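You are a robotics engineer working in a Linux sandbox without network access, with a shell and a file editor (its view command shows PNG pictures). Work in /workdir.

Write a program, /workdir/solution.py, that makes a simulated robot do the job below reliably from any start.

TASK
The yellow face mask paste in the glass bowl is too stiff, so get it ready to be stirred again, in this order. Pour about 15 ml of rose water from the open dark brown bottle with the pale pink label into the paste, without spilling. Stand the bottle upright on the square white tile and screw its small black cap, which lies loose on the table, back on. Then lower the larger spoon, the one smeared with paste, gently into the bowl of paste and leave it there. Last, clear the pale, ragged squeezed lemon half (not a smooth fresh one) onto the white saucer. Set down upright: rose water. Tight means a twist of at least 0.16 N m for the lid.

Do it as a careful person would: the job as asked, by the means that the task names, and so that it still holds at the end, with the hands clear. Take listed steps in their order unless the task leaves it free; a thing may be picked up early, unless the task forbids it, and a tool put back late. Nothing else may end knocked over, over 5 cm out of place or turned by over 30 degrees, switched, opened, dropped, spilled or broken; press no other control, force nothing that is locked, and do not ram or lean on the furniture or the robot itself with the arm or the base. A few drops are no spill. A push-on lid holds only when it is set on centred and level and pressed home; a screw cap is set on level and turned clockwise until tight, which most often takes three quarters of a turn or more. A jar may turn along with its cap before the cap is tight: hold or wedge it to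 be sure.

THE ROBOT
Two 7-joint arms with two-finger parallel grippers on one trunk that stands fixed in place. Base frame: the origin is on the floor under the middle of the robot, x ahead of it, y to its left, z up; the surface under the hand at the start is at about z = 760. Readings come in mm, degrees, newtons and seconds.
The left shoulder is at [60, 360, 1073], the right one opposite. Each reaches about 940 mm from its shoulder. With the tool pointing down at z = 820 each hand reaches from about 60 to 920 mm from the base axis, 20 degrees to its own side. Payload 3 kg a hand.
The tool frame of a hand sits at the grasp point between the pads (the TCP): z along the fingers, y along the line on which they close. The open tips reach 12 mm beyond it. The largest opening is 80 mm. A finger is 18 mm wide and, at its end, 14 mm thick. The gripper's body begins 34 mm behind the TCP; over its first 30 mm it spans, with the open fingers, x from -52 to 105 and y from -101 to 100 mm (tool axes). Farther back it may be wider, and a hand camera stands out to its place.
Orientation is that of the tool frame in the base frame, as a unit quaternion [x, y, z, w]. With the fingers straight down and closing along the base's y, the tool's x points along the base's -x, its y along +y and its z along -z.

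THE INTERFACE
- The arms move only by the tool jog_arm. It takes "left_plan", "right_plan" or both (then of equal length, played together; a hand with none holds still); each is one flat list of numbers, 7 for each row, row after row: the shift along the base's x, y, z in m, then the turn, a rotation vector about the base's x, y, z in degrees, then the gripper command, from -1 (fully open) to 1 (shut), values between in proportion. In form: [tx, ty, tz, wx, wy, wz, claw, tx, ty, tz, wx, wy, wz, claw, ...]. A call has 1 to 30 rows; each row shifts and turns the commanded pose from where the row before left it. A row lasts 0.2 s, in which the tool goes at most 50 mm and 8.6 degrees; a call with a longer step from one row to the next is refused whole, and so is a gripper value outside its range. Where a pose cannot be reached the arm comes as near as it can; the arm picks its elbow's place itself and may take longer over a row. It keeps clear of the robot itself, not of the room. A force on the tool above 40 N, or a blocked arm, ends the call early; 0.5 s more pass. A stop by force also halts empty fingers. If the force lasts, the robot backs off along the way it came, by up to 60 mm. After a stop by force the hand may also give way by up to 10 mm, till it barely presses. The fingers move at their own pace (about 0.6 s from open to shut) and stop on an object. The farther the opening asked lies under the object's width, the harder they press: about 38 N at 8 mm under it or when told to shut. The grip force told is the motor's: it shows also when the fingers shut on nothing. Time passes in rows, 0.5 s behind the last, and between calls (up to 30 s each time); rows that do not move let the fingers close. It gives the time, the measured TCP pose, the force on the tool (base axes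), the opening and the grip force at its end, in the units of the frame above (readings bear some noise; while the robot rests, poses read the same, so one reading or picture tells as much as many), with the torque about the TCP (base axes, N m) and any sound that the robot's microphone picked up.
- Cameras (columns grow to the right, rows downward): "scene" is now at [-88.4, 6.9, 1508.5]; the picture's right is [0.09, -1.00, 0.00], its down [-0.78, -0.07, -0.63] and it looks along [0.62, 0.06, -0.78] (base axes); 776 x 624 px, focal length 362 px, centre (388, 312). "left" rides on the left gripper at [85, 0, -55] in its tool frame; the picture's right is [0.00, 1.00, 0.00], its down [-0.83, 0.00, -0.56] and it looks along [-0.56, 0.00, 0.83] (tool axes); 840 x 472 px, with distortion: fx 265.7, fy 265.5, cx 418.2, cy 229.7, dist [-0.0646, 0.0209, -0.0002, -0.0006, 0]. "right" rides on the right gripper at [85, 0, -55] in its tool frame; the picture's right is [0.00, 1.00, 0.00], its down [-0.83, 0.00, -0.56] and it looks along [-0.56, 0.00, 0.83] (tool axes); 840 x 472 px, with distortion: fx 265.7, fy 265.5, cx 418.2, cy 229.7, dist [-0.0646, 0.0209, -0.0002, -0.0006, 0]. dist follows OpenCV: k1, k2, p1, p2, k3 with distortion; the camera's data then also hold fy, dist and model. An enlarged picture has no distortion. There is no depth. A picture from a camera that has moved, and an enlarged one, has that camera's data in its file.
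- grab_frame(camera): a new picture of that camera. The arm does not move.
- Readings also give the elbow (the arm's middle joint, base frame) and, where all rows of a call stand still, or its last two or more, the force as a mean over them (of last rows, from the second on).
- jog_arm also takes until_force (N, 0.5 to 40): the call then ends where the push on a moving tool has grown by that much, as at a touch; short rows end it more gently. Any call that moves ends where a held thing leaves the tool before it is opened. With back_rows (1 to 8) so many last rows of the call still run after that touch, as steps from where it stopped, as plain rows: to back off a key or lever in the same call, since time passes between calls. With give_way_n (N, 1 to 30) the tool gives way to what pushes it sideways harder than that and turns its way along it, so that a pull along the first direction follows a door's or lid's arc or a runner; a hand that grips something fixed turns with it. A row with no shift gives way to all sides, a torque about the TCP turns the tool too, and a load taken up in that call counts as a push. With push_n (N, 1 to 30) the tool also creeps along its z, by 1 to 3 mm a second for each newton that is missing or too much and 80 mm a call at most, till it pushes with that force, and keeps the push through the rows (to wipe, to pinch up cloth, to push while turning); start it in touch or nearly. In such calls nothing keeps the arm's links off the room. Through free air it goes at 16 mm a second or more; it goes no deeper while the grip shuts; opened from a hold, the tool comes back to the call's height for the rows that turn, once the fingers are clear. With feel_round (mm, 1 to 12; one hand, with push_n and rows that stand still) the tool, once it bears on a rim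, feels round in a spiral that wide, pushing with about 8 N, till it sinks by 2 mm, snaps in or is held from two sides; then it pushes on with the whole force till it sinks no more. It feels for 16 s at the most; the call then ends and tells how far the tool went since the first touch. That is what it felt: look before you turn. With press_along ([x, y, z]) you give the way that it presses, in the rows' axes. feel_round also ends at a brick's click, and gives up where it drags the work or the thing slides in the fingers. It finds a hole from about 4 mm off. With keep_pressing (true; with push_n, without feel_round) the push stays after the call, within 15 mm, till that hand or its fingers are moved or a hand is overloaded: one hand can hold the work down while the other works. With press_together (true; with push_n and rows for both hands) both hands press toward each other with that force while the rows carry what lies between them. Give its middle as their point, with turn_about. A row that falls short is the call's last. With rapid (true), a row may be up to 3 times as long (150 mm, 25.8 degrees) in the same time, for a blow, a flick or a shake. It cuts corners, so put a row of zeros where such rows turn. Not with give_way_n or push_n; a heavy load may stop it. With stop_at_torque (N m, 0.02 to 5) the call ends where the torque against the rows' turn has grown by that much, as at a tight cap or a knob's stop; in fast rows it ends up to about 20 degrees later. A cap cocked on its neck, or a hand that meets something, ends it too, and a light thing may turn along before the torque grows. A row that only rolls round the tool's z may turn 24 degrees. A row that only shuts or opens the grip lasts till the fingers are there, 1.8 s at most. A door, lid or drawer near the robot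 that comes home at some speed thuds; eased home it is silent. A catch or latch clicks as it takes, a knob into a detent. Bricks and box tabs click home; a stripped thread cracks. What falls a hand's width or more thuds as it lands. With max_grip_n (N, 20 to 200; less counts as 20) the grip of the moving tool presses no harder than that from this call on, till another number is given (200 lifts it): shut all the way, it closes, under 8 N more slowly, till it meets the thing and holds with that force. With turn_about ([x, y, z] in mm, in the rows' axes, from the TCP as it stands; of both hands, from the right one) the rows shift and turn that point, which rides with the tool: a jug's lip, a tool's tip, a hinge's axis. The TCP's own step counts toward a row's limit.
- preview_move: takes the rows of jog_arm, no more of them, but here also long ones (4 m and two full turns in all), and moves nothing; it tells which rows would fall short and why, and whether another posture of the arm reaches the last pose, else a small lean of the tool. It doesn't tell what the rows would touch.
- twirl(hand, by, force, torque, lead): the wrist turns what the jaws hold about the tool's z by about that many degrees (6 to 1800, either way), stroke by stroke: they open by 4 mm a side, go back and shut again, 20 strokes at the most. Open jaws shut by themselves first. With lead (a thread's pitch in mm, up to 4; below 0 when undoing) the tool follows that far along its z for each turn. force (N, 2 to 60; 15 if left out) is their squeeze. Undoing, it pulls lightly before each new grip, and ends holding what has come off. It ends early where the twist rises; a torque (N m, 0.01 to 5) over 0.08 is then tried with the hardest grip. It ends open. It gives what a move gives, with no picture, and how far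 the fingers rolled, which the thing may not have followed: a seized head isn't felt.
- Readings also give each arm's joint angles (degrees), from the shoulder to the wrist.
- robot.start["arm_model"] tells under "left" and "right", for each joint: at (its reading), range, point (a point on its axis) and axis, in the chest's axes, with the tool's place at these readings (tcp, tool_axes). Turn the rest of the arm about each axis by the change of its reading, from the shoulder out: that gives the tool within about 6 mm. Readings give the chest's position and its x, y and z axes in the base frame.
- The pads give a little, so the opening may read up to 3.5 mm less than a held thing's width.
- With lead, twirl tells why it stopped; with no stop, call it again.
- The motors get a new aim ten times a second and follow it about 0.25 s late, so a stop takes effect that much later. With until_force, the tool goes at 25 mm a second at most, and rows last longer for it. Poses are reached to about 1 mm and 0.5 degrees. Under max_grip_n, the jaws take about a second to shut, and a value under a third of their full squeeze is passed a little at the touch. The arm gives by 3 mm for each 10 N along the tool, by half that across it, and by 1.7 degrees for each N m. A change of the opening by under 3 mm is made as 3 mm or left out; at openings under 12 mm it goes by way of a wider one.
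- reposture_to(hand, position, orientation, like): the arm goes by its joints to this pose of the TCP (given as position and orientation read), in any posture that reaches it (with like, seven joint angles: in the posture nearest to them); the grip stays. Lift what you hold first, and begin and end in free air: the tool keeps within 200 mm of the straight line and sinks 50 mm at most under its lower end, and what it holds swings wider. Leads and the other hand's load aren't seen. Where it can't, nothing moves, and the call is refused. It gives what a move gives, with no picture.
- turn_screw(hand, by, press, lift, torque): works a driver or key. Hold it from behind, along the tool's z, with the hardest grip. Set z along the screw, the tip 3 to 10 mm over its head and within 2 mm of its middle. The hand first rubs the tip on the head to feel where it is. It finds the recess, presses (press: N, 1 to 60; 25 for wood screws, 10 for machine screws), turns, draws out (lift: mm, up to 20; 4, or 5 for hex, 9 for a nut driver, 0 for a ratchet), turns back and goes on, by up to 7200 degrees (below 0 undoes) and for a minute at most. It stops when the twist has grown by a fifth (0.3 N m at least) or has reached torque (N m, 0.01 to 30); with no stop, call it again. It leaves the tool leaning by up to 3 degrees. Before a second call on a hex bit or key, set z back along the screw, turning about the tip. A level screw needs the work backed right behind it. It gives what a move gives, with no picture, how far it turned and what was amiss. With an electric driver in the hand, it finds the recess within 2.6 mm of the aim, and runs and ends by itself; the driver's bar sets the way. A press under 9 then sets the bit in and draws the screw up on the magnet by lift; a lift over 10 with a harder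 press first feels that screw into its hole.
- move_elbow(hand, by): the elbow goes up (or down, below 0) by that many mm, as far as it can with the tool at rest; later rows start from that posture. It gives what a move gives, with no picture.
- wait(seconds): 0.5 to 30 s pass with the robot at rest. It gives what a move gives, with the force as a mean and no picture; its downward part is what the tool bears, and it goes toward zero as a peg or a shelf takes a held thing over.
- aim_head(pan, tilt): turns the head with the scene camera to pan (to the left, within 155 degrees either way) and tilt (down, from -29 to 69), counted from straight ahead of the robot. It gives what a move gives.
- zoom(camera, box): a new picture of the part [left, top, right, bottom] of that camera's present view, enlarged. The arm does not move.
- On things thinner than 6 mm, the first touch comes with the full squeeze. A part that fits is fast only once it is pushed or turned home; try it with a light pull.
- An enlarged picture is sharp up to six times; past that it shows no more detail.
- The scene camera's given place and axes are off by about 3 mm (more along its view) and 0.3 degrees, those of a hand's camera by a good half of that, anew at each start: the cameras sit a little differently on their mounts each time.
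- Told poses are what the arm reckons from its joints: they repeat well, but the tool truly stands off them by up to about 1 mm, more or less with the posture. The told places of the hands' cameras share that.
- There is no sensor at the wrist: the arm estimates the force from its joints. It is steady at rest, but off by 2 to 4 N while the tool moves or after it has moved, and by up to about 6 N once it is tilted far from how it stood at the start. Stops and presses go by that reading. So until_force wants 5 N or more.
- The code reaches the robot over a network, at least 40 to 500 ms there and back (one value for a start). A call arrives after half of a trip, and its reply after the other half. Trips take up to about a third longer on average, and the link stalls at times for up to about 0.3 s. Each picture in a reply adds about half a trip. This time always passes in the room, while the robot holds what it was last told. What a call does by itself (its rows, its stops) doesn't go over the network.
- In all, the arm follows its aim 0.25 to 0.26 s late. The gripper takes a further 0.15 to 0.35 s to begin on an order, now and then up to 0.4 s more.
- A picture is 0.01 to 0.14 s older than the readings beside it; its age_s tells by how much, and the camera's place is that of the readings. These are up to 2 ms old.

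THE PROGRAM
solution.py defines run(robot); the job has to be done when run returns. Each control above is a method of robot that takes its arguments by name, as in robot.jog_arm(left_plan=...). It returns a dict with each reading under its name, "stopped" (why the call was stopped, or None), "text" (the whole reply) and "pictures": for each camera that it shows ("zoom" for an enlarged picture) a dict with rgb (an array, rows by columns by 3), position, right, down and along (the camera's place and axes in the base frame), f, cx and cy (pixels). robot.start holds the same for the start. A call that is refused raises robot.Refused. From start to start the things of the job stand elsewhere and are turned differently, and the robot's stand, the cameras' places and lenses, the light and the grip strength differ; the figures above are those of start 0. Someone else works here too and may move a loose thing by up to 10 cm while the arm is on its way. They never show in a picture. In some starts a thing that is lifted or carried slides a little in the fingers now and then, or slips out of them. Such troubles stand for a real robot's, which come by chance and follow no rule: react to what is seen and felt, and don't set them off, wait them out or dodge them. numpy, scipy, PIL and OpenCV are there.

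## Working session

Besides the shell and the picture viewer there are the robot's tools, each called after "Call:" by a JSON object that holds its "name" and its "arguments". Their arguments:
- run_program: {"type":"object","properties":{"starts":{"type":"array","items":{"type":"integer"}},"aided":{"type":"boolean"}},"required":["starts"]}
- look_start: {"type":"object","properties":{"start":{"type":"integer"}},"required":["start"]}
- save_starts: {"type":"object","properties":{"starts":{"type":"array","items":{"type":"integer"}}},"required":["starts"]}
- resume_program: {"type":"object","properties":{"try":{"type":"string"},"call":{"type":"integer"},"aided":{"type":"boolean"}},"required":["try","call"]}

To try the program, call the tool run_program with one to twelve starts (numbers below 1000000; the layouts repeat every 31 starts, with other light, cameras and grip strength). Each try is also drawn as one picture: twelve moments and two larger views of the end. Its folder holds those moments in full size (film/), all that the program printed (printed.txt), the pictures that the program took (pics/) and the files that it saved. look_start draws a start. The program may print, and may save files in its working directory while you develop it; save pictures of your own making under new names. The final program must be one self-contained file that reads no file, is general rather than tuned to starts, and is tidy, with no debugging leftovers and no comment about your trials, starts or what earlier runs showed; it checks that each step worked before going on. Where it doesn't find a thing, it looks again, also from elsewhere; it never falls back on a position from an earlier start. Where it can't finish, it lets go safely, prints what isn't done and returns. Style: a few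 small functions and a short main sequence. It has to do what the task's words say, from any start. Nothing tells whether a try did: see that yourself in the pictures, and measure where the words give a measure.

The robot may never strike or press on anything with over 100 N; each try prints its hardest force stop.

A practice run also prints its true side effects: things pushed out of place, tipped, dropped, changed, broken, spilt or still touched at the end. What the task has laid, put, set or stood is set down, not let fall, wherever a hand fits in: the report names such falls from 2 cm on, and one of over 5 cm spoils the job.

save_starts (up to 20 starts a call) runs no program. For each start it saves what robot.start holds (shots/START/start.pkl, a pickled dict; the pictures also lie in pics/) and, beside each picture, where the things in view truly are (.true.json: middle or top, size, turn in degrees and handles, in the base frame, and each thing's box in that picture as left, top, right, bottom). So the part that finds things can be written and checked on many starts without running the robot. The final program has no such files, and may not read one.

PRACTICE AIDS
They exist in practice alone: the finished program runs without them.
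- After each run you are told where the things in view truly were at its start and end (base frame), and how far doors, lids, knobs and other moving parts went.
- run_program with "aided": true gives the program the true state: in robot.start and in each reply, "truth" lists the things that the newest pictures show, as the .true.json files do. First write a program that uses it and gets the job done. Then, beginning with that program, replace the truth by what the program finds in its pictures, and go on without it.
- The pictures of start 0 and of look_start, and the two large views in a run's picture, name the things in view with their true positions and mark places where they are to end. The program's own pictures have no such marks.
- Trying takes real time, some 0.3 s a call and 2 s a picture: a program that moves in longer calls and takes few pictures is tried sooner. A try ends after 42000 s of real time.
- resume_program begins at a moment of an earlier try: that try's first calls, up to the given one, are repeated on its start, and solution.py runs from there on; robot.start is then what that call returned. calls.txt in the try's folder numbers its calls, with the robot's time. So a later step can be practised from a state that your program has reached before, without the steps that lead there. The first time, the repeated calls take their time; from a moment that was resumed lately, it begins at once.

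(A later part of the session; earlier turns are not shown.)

```bash
cd /workdir && wc -l src/*.py && cat src/a_motion.py
```

```text
  275 src/a_motion.py
  250 src/b_vision.py
  153 src/c_rig.py
  384 src/d_steps.py
 1062 total
"""Pours rose water into the paste, caps the bottle on the tile, lays the spoon in the bowl and clears the lemon.

Lengths are in mm and angles in degrees, in the base frame. A pose is (position, rotation matrix).
"""
from collections import namedtuple
from itertools import product

import cv2
import numpy as np
from scipy import ndimage, optimize
from scipy.spatial.transform import Rotation

TABLE = 760.0
UP = np.array([0.0, 0.0, 1.0])
MIDDLE = np.array([640.0, 0.0, TABLE])
SAFE = TABLE + 200
OPEN = 80.0


class Trouble(Exception):
    """A step cannot be finished."""


# ---------------------------------------------------------------- geometry

def unit(v):
    return v / np.linalg.norm(v)


def heading(yaw):
    return np.array([np.cos(np.radians(yaw)), np.sin(np.radians(yaw)), 0.0])


def bearing(v):
    return np.degrees(np.arctan2(v[1], v[0]))


def at(point, z):
    return np.array([point[0], point[1], z], float)


def apart(a, b):
    return float(np.hypot(a[0] - b[0], a[1] - b[1]))


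def spin(axis, angle):
    return Rotation.from_rotvec(np.asarray(axis) * angle, degrees=True).as_matrix()


def tip(yaw, angle):
    """The turn that leans an upright thing toward yaw."""
    return spin(heading(yaw + 90), angle)


def aim(yaw, pitch):
    """Fingers toward yaw and pitched down, jaws level, the camera on the upper side."""
    return tip(yaw, pitch) @ np.column_stack([UP, heading(yaw - 90), heading(yaw)])


def shifted(pose, shift):
    return pose[0] + shift, pose[1]


def backed(pose, distance):
    return shifted(pose, -distance * pose[1][:, 2])


def turned(pose, rotation, pivot):
    return pivot + rotation @ (pose[0] - pivot), rotation @ pose[1]


def raised(pose):
    return at(pose[0], max(pose[0][2], SAFE)), pose[1]


def difference(a, b):
    """The shift and the turn that lead from one pose to another."""
    return b[0] - a[0], Rotation.from_matrix(b[1] @ a[1].T).as_rotvec(degrees=True)


def balls(radius, *corners, step=20):
    """Spheres (x, y, z, radius) along the line between two corners."""
    a, b = np.array(corners[0], float), np.array(corners[-1], float)
    return [(*p, radius) for p in np.linspace(a, b, int(np.linalg.norm(b - a) / step) + 1)]


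HAND = np.array(balls(19, (0, -84, -52), (0, 84, -52), step=14) + balls(25, (0, -76, -80), (0, 76, -80))
                + balls(22, (-36, 0, -64)) + balls(22, (93, 0, -66)) + balls(14, (35, 0, -92), (60, 0, -84))
                + balls(22, (0, -70, -125), (0, 70, -125), step=35) + balls(47, (0, 0, -140), (0, 0, -230), step=45))


def fingers(opening, with_bottle):
    pairs = [(0, s * (opening / 2 + y), z, r) for s in (1, -1) for y, z, r in ((7, 2, 10), (9, -11, 11), (14, -24, 13))]
    return np.array(pairs + [(-30, 0, 12, 20) if with_bottle else pairs[0]])


# ---------------------------------------------------------------- arms

class Arm:
    """Moves one arm, and foresees with its joint model where the links would go."""

    def __init__(self, rig, side):
        start = rig.robot.start
        model, chest, axes = start['arm_model'][side], np.array(start['chest position']), np.array(start['chest axes'])
        self.rig, self.side, self.opening, self.taken_at, self.has_bottle = rig, side, OPEN, None, False
        self.zero, self.limits = np.radians(model['at']), np.radians(model['range'])
        self.points, self.axes = np.array(model['point']) @ axes + chest, np.array(model['axis']) @ axes
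        self.axes /= np.linalg.norm(self.axes, axis=1, keepdims=True)
        self.tool = np.array(model['tcp']) @ axes + chest, (np.array(model['tool_axes']) @ axes).T
        self.sign = 1 if side == 'left' else -1
        self.home, self.posture = (np.array([400.0, 440.0 * self.sign, 1120.0]), aim(180 - 25 * self.sign, 90)), None
        self.camera_error = mounting_error(reframed(start['pictures'][side], *self.pose))

    def read(self, name):
        return np.array(self.rig.state[f'{self.side}_{name}'], float)

    @property
    def pose(self):
        return self.read('position'), Rotation.from_quat(self.read('orientation')).as_matrix()

    @property
    def joints(self):
        return np.radians(self.read('joint angles'))

    @property
    def width(self):
        return float(self.read('width'))

    @property
    def other(self):
        return self.rig.left if self is self.rig.right else self.rig.right

    def rows(self, route, speed, swing):
        """Rows that go straight from pose to pose, by at most speed mm and swing degrees each."""
        rows = []
        for shift, turn in map(difference, [self.pose, *route], route):
            count = int(max(np.linalg.norm(shift) / speed, np.linalg.norm(turn) / swing)) + 1
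            rows += [[*shift / count / 1000, *turn / count, 1 - 2 * self.opening / OPEN]] * count
        return rows

    def play(self, rows, control='jog_arm', **options):
        return self.rig.call(control, **{self.side + '_plan': np.ravel(rows).tolist()}, **options)

    def move(self, *route, speed=35, swing=7):
        """Goes along a route and makes sure of the arrival."""
        rows = self.rows(route, speed, swing)
        for i in range(0, len(rows), 30):
            if self.play(rows[i:i + 30])['stopped']:
                raise Trouble(f'the {self.side} arm has {self.rig.state["stopped"]}')
        shift, turn = difference(self.pose, route[-1])
        if np.linalg.norm(shift) > 6 or np.linalg.norm(turn) > 4:
            raise Trouble(f'the {self.side} hand fell short of its aim')

    def go(self, pose, **pace):
        self.move(*self.way(pose), **pace)

    def go_home(self):
        """Moves out of the scene camera's view, and into a posture that leaves all joints room."""
        if np.linalg.norm(self.pose[0] - self.home[0]) > 5:
            self.move(raised(self.pose))
            if self.posture is None or self.has_bottle or self.foresee([[self.home]], self.rig.posts(), self.width, self.other.posture)[0] > 0.2:
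                self.go(self.home, speed=45, swing=8)
        if self.posture is None:
            self.posture = self.joints
        if not self.has_bottle and (np.abs(self.joints - self.posture).max() > 0.6 or np.linalg.norm(self.pose[0] - self.home[0]) > 20):
            self.rig.call('reposture_to', hand=self.side, position=self.home[0].tolist(),
                          orientation=Rotation.from_matrix(self.home[1]).as_quat().tolist(), like=np.degrees(self.posture).tolist())

    def touch_down(self, pose, margin):
        """Lowers the hand to a pose, slowly for the last margin, and stops where it bears on something."""
        self.move(shifted(pose, margin * UP), speed=15)
        for _ in range(2):
            self.play(self.rows([shifted(pose, -3 * UP)], 3, 2), until_force=5)
            if self.pose[0][2] < pose[0][2] + 3:
                return

    def rest(self, rows=1, **options):
        return self.play(self.rows([self.pose], 1, 1) * rows, **options)

    def open(self, opening):
        self.opening, self.taken_at, self.has_bottle = min(opening, OPEN), None, False
        self.rest()

    def shut(self, force, narrowest, widest):
        """Closes the jaws with that force on a thing of known width."""
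        self.opening = 0.0
        self.rest(max_grip_n=force)
        if not narrowest < self.width < widest:
            raise Trouble(f'the {self.side} hand closed to {self.width:.0f} mm and has missed')

    def winding(self, pose):
        """The hand's turn about the vertical, counted on the side that the wrist can turn to."""
        m = pose[1] @ aim(0, 90).T
        middle = bearing(pose[0] - self.points[0]) + 180 - 33 * self.sign
        return middle + (bearing([m[0, 0] + m[1, 1], m[1, 0] - m[0, 1]]) - middle + 180) % 360 - 180

    def way(self, goal, start=None):
        """Poses that lead over everything on the table to a goal. A wide turn is made at middle reach with the fingers down."""
        a, b = raised(start or self.pose), raised(goal)
        yaws = np.linspace(self.winding(a), self.winding(b), 3)
        if self.has_bottle or np.ptp(yaws) < 45:
            return [a, a, b, b, b, goal]
        spots = np.linspace(a[0], b[0], 5)[1:4]
        outward = (spots - self.points[0]) * (1, 1, 0)
        reach = np.linalg.norm(outward, axis=1, keepdims=True)
        spots += outward * (reach.clip(380, 680) / reach - 1)
        return [a, *((spot, aim(yaw, 90)) for spot, yaw in zip(spots, yaws)), b, goal]

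    def forward(self, q):
        """Tool position, tool axes, joint points and joint axes for each row of joint angles."""
        turns = Rotation.from_rotvec(((q - self.zero)[..., None] * self.axes).reshape(-1, 3)).as_matrix().reshape(-1, 7, 3, 3)
        rot, shift, points, axes = np.tile(np.eye(3), (len(q), 1, 1)), np.zeros((len(q), 3)), [], []
        for i in range(7):
            points.append(rot @ self.points[i] + shift)
            axes.append(rot @ self.axes[i])
            rot = rot @ turns[:, i]
            shift = points[-1] - rot @ self.points[i]
        return rot @ self.tool[0] + shift, rot @ self.tool[1], np.stack(points, 1), np.stack(axes, 1)

    def solve(self, q, position, rotation):
        """Least-motion joint angles for nearby poses, and by how far each is missed."""
        for _ in range(4):
            p, r, points, axes = self.forward(q)
            error = np.hstack([(position - p) / 300, Rotation.from_matrix(rotation @ r.mT).as_rotvec()])
            jacobian = np.concatenate([np.cross(axes, p[:, None] - points) / 300, axes], 2)
            step = (jacobian @ np.linalg.solve(jacobian.mT @ jacobian + 1e-3 * np.eye(6), error[..., None]))[..., 0]
            q = np.clip(q + np.clip(step, -0.4, 0.4), *self.limits.T)
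        return q, 300 * np.linalg.norm(error, axis=1)

    def body(self, q, opening):
        """Spheres that cover fingers, hand, wrist and forearm, for each row of joint angles."""
        p, r, points, _ = self.forward(q)
        parts = np.vstack([fingers(opening, self.has_bottle), HAND])
        forearm = [points[:, 4] + (points[:, 3] - points[:, 4]) * k for k in np.linspace(0, 1, 7)]
        centres = np.concatenate([p[:, None] + parts[:, :3] @ r.mT, np.stack(forearm, 1)], 1)
        return centres, np.r_[parts[:, 3], np.full(7, 62.0)]

    def foresee(self, routes, posts, opening, partner=None):
        """Rates routes of equally many poses, and tells the joint angles at their ends.

        The rating is 1 with ample margin to joint limits, table, posts and the other arm (at the partner angles, if given), and below 0 if blocked.
        """
        q = np.tile(self.joints, (len(routes), 1))
        p, r = self.forward(q)[:2]
        others, radii = self.other.body(np.atleast_2d(self.other.joints if partner is None else partner), self.other.width)
        rating, padded = np.ones(len(routes)), radii + 20 * (radii > 40)
        for poses in zip(*(self.way(route[0]) + route[1:] for route in routes)):
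            shift = np.array([pose[0] for pose in poses]) - p
            turn = Rotation.from_matrix(np.array([pose[1] for pose in poses]) @ r.mT).as_rotvec()
            count = int(max(np.linalg.norm(shift, axis=1).max() / 50, np.linalg.norm(turn, axis=1).max() / 0.25)) + 1
            for _ in range(count):
                p, r = p + shift / count, Rotation.from_rotvec(turn / count).as_matrix() @ r
                q, miss = self.solve(q, p, r)
                centres, radii = self.body(q, opening)
                free = np.minimum(q - self.limits[:, 0], self.limits[:, 1] - q).min(1)
                gaps = np.linalg.norm(centres[:, :, None] - others[:, None], axis=3) - padded - padded[:, None]
                rating = np.min([rating, np.degrees(np.minimum(free, q[:, 3] - 0.7)) / 20, 1.5 - miss / 2,
                                 room(centres, radii, posts) / 20, gaps.min((1, 2)) / 10], 0)
        return rating, q

    def reaches(self, route):
        rows = self.rows(self.way(route[0]) + route[1:], 1000, 170)
        return 'fall short' not in self.play(rows[:30], 'preview_move')['text']


def room(centres, radii, posts):
    """The least gap of each set of spheres to the table (fingers apart) and to posts (x, y, radius, top)."""
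    gaps = np.where(np.arange(len(radii)) < 7, 99, 2 * (centres[..., 2] - radii - TABLE))
    x, y, radius, top = np.array([*posts, (0, 0, 0, 0)], np.float32).T
    low = centres[..., 2] - radii < top.max() + 20
    near, size = centres[low].astype(np.float32), np.broadcast_to(radii, low.shape)[low]
    beside, above = np.hypot(near[:, :1] - x, near[:, 1:2] - y) - radius, near[:, 2:] - top
    distance = np.hypot(np.maximum(beside, 0), np.maximum(above, 0)) + np.minimum(np.maximum(beside, above), 0)
    gaps[low] = np.minimum(gaps[low], distance.min(1) - size)
    return gaps.min(1)
```

```bash
cd /workdir && cat src/b_vision.py
```

```text
# ---------------------------------------------------------------- seeing

def project(picture, points):
    """Pixel columns and rows of points; far outside the picture for what lies behind the camera."""
    ray = np.asarray(points) - picture['position']
    depth = np.maximum(ray @ picture['along'], 1e-3)
    x, y = np.clip(ray @ picture['right'] / depth, -3, 3), np.clip(ray @ picture['down'] / depth, -3, 3)
    if picture.get('dist') is not None:
        k1, k2, p1, p2, k3 = picture['dist']
        r = x * x + y * y
        gain = 1 + k1 * r + k2 * r ** 2 + k3 * r ** 3
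        x, y = x * gain + 2 * p1 * x * y + p2 * (r + 2 * x * x), y * gain + p1 * (r + 2 * y * y) + 2 * p2 * x * y
    return np.stack([picture['cx'] + picture['f'] * x, picture['cy'] + picture.get('fy', picture['f']) * y], -1)


def colours(picture, points, grain):
    """The colours seen at a table of points, smoothed to their spacing; zero outside the picture."""
    pixel = np.linalg.norm(points.mean((0, 1)) - picture['position']) / picture['f']
    image = cv2.GaussianBlur(picture['rgb'].astype(np.float32), (0, 0), max(0.5, 0.4 * grain / pixel))
    return cv2.remap(image, project(picture, points).astype(np.float32), None, cv2.INTER_LINEAR)


class Map:
    """A picture laid onto level planes round a spot, so that things show in their true shape."""

    def __init__(self, picture, centre, reach, grain):
        steps = np.arange(-int(reach / grain), int(reach / grain) + 1) * grain
        self.picture, self.grain, self.floor = picture, grain, centre[2]
        self.spots = centre[0] + 1j * centre[1] + steps[:, None] + 1j * steps

    def layer(self, height, picture=None):
        level = np.full(self.spots.shape, self.floor + height)
        return colours(picture or self.picture, np.dstack([self.spots.real, self.spots.imag, level]), self.grain)

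    def share(self, mask, outer, inner=0):
        """How much of a disc or ring round each spot the mask covers."""
        steps = np.arange(-int(outer / self.grain), int(outer / self.grain) + 1) * self.grain
        radius = np.hypot(steps[:, None], steps)
        ring = ((radius >= inner) & (radius <= outer)).astype(np.float32)
        return cv2.filter2D(mask.astype(np.float32), -1, ring / ring.sum()).clip(0, 1)

    def edges(self, height):
        """Edge directions as doubled angles, near length 1 where an edge stands out of the grain."""
        shade = self.layer(height).mean(2)
        inside = ndimage.binary_erosion(shade > 0, iterations=4)
        along_x, along_y = np.gradient(ndimage.gaussian_filter(np.log(shade + 8), 0.8))
        slope = (along_x + 1j * along_y) * inside
        floor = 2 * np.median(np.abs(slope[inside])) + 1e-4 if inside.any() else 1
        return ndimage.gaussian_filter(slope ** 2 / (np.abs(slope) ** 2 + floor ** 2), 0.7)

    def match(self, edges, outline):
        """For each spot, how well closed outlines laid there run along the edges."""
        normals = (np.roll(outline, 1, -1) - np.roll(outline, -1, -1)) * 1j
        cells, half = outline / self.grain, int(np.abs(outline).max() / self.grain) + 1
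        kernel = np.zeros((2 * half + 1,) * 2, complex)
        np.add.at(kernel, (np.rint(cells.real).astype(int) + half, np.rint(cells.imag).astype(int) + half), normals ** 2 / np.abs(normals))
        kernel /= np.abs(normals).sum()
        return sum(cv2.filter2D(part(edges).astype(np.float32), -1, part(kernel), borderType=cv2.BORDER_CONSTANT)
                   for part in (np.real, np.imag))


def yellow(view, height, least_blue=0.32, most_blue=1.0):
    """Where a layer is yellow. Pale things often burn out in an enlarged picture, so the whole one counts too."""
    red, green, blue = np.moveaxis([view.layer(height), view.layer(height, view.picture['whole'])], -1, 0)
    hue = (red > 90) & (green > 0.78 * red) & (green < 1.12 * red) & (blue < np.maximum(0.77 * green, 2 * green - 275))
    return np.any(hue & (blue >= least_blue * red) & (blue < most_blue * red), 0)


def white(rgb):
    return (rgb.min(-1) > 115) & (rgb.min(-1) > 0.8 * rgb.max(-1))


def stone(rgb):
    """The usual colour of the dark table top."""
    shade = rgb.mean(-1)
    dark = (shade > 0) & (shade < 110)
    return np.median(rgb[dark], 0) + 1 if dark.any() else np.full(3, 50.0)


def darker(rgb, ratio):
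    return (rgb.mean(-1) > 0) & (rgb.mean(-1) < ratio * stone(rgb).mean())


def reddish(rgb):
    red, green, _ = np.moveaxis(ndimage.gaussian_filter(rgb, (0.7, 0.7, 0)) / stone(rgb), -1, 0)
    return ramp((red - green) / np.maximum(green, 0.7), 0.03, 0.085)


def ramp(value, low, high):
    return np.clip((value - low) / (high - low), 0, 1)


def bottle_cue(view):
    def glass(z, radius):
        layer = view.layer(z)
        return view.share(np.maximum(reddish(layer) * darker(layer, 1.5), darker(layer, 0.5)), radius)

    body = [view.share(np.maximum(reddish(layer), ~darker(layer, 1.8)), 21) for layer in map(view.layer, (2, 35))]
    return ramp(np.prod(body, 0) * (glass(66, 20) * glass(80, 14) * glass(103, 13)) ** 0.5, 0, 0.4)


def cap_cue(view):
    top = view.layer(20)
    return ramp(view.share(darker(top, 1.15) & ~darker(top, 0.4), 14), 0.6, 0.95)


def bowl_cue(view):
    return ramp(view.share(yellow(view, 15), 30), 0.05, 0.25)


def glass_cue(view):
    return (1 - bowl_cue(view)) * (1 - tile_cue(view))


def tile_cue(view):
    return ramp(view.share(white(view.layer(7)), 46), 0.2, 0.6)


def saucer_cue(view):
    return ramp(view.share(white(view.layer(15)), 68), 0.2, 0.6)


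def spoon_cue(view):
    paste = yellow(view, 7)
    return ramp(view.share(paste, 16), 0.1, 0.3) * ramp(view.share(paste, 40, 30), 0.3, 0.1)


def lemon_cue(view):
    """A pale lump of the right size, without the deep yellow of fresh peel."""
    pale, fresh = yellow(view, 16), yellow(view, 16, 0, 0.3)
    lump = view.share(pale, 27) * ramp(view.share(pale, 20), 0.6, 0.9) * ramp(view.share(pale, 44, 36), 0.4, 0.1)
    return lump * ramp(view.share(fresh, 36), 0.12, 0.05)


def polygon(*corners):
    return np.concatenate([np.linspace(a, b, int(2 * abs(b - a)) + 1, endpoint=False) for a, b in zip(corners, corners[1:] + corners[:1])])


CIRCLE = np.exp(2j * np.pi * np.arange(360) / 360)
SPOON_HEAD = 27 * CIRCLE.real + 17j * CIRCLE.imag * (1 - 0.12 * CIRCLE.real)


class Kind(namedtuple('Kind', 'radius height level outline symmetry cue grain least')):
    """A thing's size; its outline at some level and the turn that repeats it; its colour cue; search grain and least score."""

    @property
    def extent(self):
        return self.radius + 15 if self.outline is None else max(self.radius, np.abs(self.outline).max())


THINGS = {
    'bottle': Kind(22, 103, 103, 12.5 * CIRCLE, 0, bottle_cue, 1, 0.4),
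    'cap': Kind(17, 20, 20, 16.2 * CIRCLE, 0, cap_cue, 1.2, 0.42),
    'bowl': Kind(57, 48, 47, 55.5 * CIRCLE, 0, bowl_cue, 2, 0.42),
    'empty bowl': Kind(57, 48, 47, 55.5 * CIRCLE, 0, glass_cue, 2, 0.4),
    'tile': Kind(62, 7, 6, polygon(50 + 50j, -50 + 50j, -50 - 50j, 50 - 50j), 90, tile_cue, 3, 0.6),
    'saucer': Kind(75, 20, 18, 74 * CIRCLE, 0, saucer_cue, 3, 0.6),
    'spoon': Kind(18, 14, 9, polygon(*SPOON_HEAD[190::10], *SPOON_HEAD[:171:10], -60 + 3j, -148 + 6.5j, -148 - 6.5j, -60 - 3j), 360, spoon_cue, 3, 0.55),
    'lemon': Kind(30, 32, 16, None, 0, lemon_cue, 2, 0.68),
}
HANDLE = Kind(7, 4, 2, polygon(3j, -87 + 6.5j, -87 - 6.5j, -3j), 360, lambda view: 1.0, 1, 0.35)
Sight = namedtuple('Sight', 'place yaw score')


def search(picture, kind, centre, reach, grain, yaws, taken):
    """The best place and turn for a kind of thing within reach of centre, outside the taken posts."""
    view = Map(picture, centre, reach + kind.extent + 25, grain)
    cue = kind.cue(view) * (np.abs(view.spots - complex(*centre[:2])) <= reach)
    for x, y, radius, _ in taken:
        cue *= np.abs(view.spots - complex(x, y)) > radius
    edges, best = view.edges(kind.level), Sight(centre, 0, -1)
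    for yaw in yaws:
        score = cue if kind.outline is None else cue * view.match(edges, kind.outline * np.exp(1j * np.radians(yaw)))
        if score.max() > best.score:
            peak = view.spots.flat[score.argmax()]
            weight = np.maximum(score - 0.85 * score.max() + 1e-9, 0) * (np.abs(view.spots - peak) < 4 * grain)
            spot = (view.spots * weight).sum() / weight.sum()
            best = Sight(np.array([spot.real, spot.imag, centre[2]]), yaw, float(score.max()))
    return best


def detect(picture, name, centre, reach, taken=()):
    """Searches coarsely, then finely round the best find."""
    kind = THINGS[name]
    rough = search(picture, kind, centre, reach, kind.grain, np.arange(0, kind.symmetry + 1, 4), taken)
    yaws = rough.yaw + np.arange(-3, 4) if kind.symmetry else [0]
    return search(picture, kind, rough.place, 4 * kind.grain, kind.grain / 2, yaws, taken)


def fit(picture, centre, outlines, reach, grain, span):
    """The place in space of level outlines near centre, and their score; their apparent size tells their height."""
    view = Map(picture, centre, reach + span * np.abs(outlines).max() + 10 * grain, grain)
    edges, near, finds = view.edges(0), np.abs(view.spots - complex(*centre[:2])) < reach, []
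    for scale in np.geomspace(1 / span, span, 41):
        score = near * view.match(edges, scale * np.array(outlines))
        weight = np.maximum(score - 0.9 * score.max(), 0) + 1e-12
        finds.append((score.max(), scale, (view.spots * weight).sum() / weight.sum()))
    score, scale, spot = np.array(finds).T
    weight = np.maximum(score.real - 0.85 * score.real.max(), 1e-12) * (np.abs(np.arange(41) - score.real.argmax()) <= 3)
    spot, scale = np.average(spot, weights=weight), np.average(scale.real, weights=weight)
    seen = np.array([spot.real, spot.imag, centre[2]])
    return picture['position'] + (seen - picture['position']) / scale, score.real.max()


def reframed(picture, origin, axes):
    """The picture with its camera's data told in another frame."""
    return dict(picture, position=(picture['position'] - origin) @ axes, **{key: picture[key] @ axes for key in ('right', 'down', 'along')})


def mounting_error(picture):
    """How far a hand's camera sits from its told place, in the tool's frame, as the open fingers in its picture show."""
    side = polygon(38.6 - 14.8j, 47.6 - 5.8j, 48.3 - 5.8j, 48.3 + 9.4j, 53.2 + 9.4j, 53.2 - 5.8j, 54.8 - 5.8j, 65.5 - 21.5j)
    true = np.array([0, -1.1, 10.9])
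    seen, score = fit(reframed(picture, 0, np.eye(3)[:, [1, 2, 0]]), true, [side, -side.conj()], 8, 0.4, 1.1)
    return np.roll(true - seen, 1) * (score > 0.3)


def liquid_depth(picture, mouth):
    """How far under the mouth the grey water meets the dark far wall; not a number if that is not seen."""
    depths = np.arange(30, 100, 0.1)
    rays = np.array([heading(bearing(mouth - picture['position']) + a) for a in range(-40, 41)])
    wall = ndimage.gaussian_filter(colours(picture, mouth + 19.25 * rays[:, None] - depths[:, None] * UP, 0.1).mean(2), 2)
    water = np.median(wall[:, -40:])
    edges = [depths[dry][-1] for dry in wall < 0.65 * water if dry.any()]
    return np.median(edges) if len(edges) > 30 and water > 30 else np.nan


def obstacles(pictures, known):
    """Posts for the other things on the table: columns that look unlike stone in every picture."""
    views = [Map(picture, MIDDLE, 900, 10) for picture in pictures]
    spots = views[0].spots
    inner = np.abs(spots - complex(*MIDDLE[:2])) < 250

    def plain(view, z):
        tint = view.layer(z) / stone(view.layer(0)[inner])
        return (tint.min(2) > 0) & (tint.max(2) < 1.5)

    labels, _ = ndimage.label(ndimage.binary_opening(plain(views[0], 0), np.ones((7, 7))))
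    top = np.uint8(labels == np.bincount(labels[inner & (labels > 0)], minlength=1).argmax())
    solid = ndimage.binary_erosion(cv2.fillConvexPoly(top, cv2.boxPoints(cv2.minAreaRect(cv2.findNonZero(top))).astype(np.int32), 1), iterations=3)
    for x, y, radius, _ in known:
        solid &= np.abs(spots - complex(x, y)) > radius + 25
    heights = np.zeros(spots.shape)
    for z in range(30, 110, 10):
        solid &= ~ndimage.binary_erosion(np.any([plain(view, z) for view in views], 0))
        heights[solid] = z + 5
    heights = ndimage.maximum_filter(ndimage.grey_opening(heights, 3), 2)[::2, ::2]
    return [(spot.real, spot.imag, 10, TABLE + z) for spot, z in zip(spots[::2, ::2].flat, heights.flat) if z]
```

```bash
cd /workdir && cat src/c_rig.py
```

```text
# ---------------------------------------------------------------- robot and table

Option = namedtuple('Option', 'arm route cost', defaults=[0])


class Rig:
    """The robot with its latest readings, and what it has seen on the table."""

    def __init__(self, robot):
        self.robot, self.state, self.frames = robot, dict(robot.start), {}
        self.left, self.right = Arm(self, 'left'), Arm(self, 'right')
        self.loose, self.seen, self.fixed = list(THINGS), {}, []
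        self.floors, self.goal_depth = dict.fromkeys(THINGS, TABLE), None

    def call(self, control, **arguments):
        reply = getattr(self.robot, control)(**arguments)
        self.state.update(reply)
        if 'camera' not in arguments:
            self.frames = {}
        return reply

    def photo(self, camera, box=None):
        """A new picture, or the enlarged part of one, with a hand camera's place put right."""
        reply = self.call('zoom', camera=camera, box=box) if box else self.call('grab_frame', camera=camera)
        picture = reply['pictures']['zoom' if box else camera]
        if camera == 'scene':
            return picture
        arm = getattr(self, camera)
        return dict(picture, position=picture['position'] + arm.pose[1] @ arm.camera_error)

    def frame(self, camera):
        """A camera's whole picture, taken since the last move."""
        if camera not in self.frames:
            self.frames[camera] = self.photo(camera)
        return self.frames[camera]

    def zoom(self, camera, centre, radius, height=0):
        """An enlarged picture of an upright cylinder, as far as the camera sees it."""
        whole = self.frame(camera)
        ring = centre + radius * np.array([heading(yaw) for yaw in range(0, 360, 15)])
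        pixels = project(whole, np.vstack([ring, ring + height * UP])).clip(0, whole['rgb'].shape[1::-1])
        box = [int(v) for v in (*pixels.min(0), *pixels.max(0))]
        return dict(self.photo(camera, box) if np.ptp(pixels, axis=0).min() > 12 else whole, whole=whole)

    def inspect(self, name, camera, place):
        """A close look for a thing at a place."""
        kind, place = THINGS[name], at(place, self.floors[name])
        return detect(self.zoom(camera, place, kind.extent + 30, kind.height), name, place, 25)

    def scan(self, name, camera, centre, reach, picture=None):
        """Looks over an area, then closely at its likeliest spots: the thing's sight, or None."""
        picture = picture or self.zoom(camera, centre, reach + THINGS[name].extent, THINGS[name].height)
        taken = self.posts_of('bowl') if name in ('lemon', 'spoon', 'empty bowl') else []
        for _ in range(3):
            guess = detect(picture, name, at(centre, self.floors[name]), reach, taken)
            sight = self.inspect(name, camera, guess.place) if guess.score > 0.1 else guess
            if sight.score > THINGS[name].least:
                return sight
            taken.append((*guess.place[:2], 30, 0))
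        return None

    def locate(self, name, camera):
        """Sees a thing again: where it was, even if half hidden, or as far off as someone may have put it."""
        place = self.seen.pop(name).place
        sight = self.inspect(name, camera, place)
        if sight.score < THINGS[name].least * (0.55 if apart(sight.place, place) < 4 else 1):
            sight = self.scan(name, camera, place, 130)
        if not sight:
            raise Trouble(f'the {name} is no longer to be seen where it was')
        self.seen[name] = sight
        return sight

    def posts_of(self, name):
        if name not in self.seen:
            return []
        (place, yaw, _), kind = self.seen[name], THINGS[name]
        stations = np.arange(0, 150, 20) if name == 'spoon' else [0]
        return [(*(place - back * heading(yaw))[:2], kind.radius, place[2] + kind.height) for back in stations]

    def posts(self, *but):
        return self.fixed + [post for name in self.seen if name not in but for post in self.posts_of(name)]

    def settle(self, *names):
        """From now on these things are only obstacles."""
        for name in names:
            self.fixed += self.posts_of(name)
            self.seen.pop(name, None)
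            self.loose.remove(name)

    def choose(self, options, posts, opening):
        """The option with the most room, less its cost, that the robot's own preview confirms."""
        rated = []
        for arm in {option.arm for option in options}:
            own = [option for option in options if option.arm is arm]
            rated += zip(arm.foresee([option.route for option in own], posts, opening)[0], own)
        rated.sort(key=lambda pair: pair[1].cost - pair[0] if pair[0] > 0.2 else 2 - pair[0])
        for rating, option in rated[:15]:
            if rating > -0.3 and option.arm.reaches(option.route):
                return option
        raise Trouble('there is no free way for the hand')


def survey(rig, *needed):
    """Finds the loose things from the head; the hands' cameras then search the table for needed ones that it misses."""
    for arm in (rig.left, rig.right):
        arm.go_home()
    rig.call('aim_head', pan=0, tilt=48)
    picture = rig.zoom('scene', MIDDLE, 480)
    for name in rig.loose:
        sight = rig.scan(name, 'scene', MIDDLE, 560, picture)
        if sight:
            rig.seen[name] = sight
    if not rig.fixed:
        rig.fixed = obstacles([rig.frame(camera) for camera in ('scene', 'left', 'right')], rig.posts())
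    for name in needed:
        if name not in rig.seen:
            rig.seen[name] = hunt(rig, name)


def hunt(rig, name):
    """Searches the table part by part, each from above with the nearer hand's camera."""
    for x, y in ((-180, -100), (-180, 100), (120, -100), (120, 100), (0, -300), (0, 300)):
        arm, place = rig.left if y > 0 else rig.right, MIDDLE + (x, y, 0)
        yaws = bearing(arm.home[0] - place) + np.arange(-45, 46, 15)
        lookouts = [Option(arm, [(at(place + 200 * heading(yaw), TABLE + 300), aim(yaw, 90))]) for yaw in yaws]
        arm.go(rig.choose(lookouts, rig.posts(), OPEN).route[0], speed=45, swing=8)
        sight = rig.scan(name, arm.side, place, 220)
        arm.go_home()
        if sight:
            return sight
    raise Trouble(f'the {name} is nowhere to be seen')


def approach(rig, name, plan, looks):
    """Follows a plan's route for its first poses, looking at the thing from each and planning anew if it has been moved.

    Tells the arm and the rest of the route, fitted to the last look.
    """
    for _ in range(4):
        arm, route, _ = plan(rig.seen[name])
        for i in range(looks):
            arm.move(route[i], speed=20) if i else arm.go(route[0])
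            before, now = rig.seen[name], rig.locate(name, arm.side)
            turn = (now.yaw - before.yaw + 180) % 360 - 180 if name == 'spoon' else 0
            if apart(before.place, now.place) > (15 if i else 30) or abs(turn) > 12:
                arm.move(*route[:i][::-1], raised(route[0]), speed=20)
                break
            route = [turned(shifted(pose, now.place - before.place), spin(UP, turn), now.place) for pose in route]
        else:
            return arm, route[looks:]
    raise Trouble(f'the {name} does not stay put')
```

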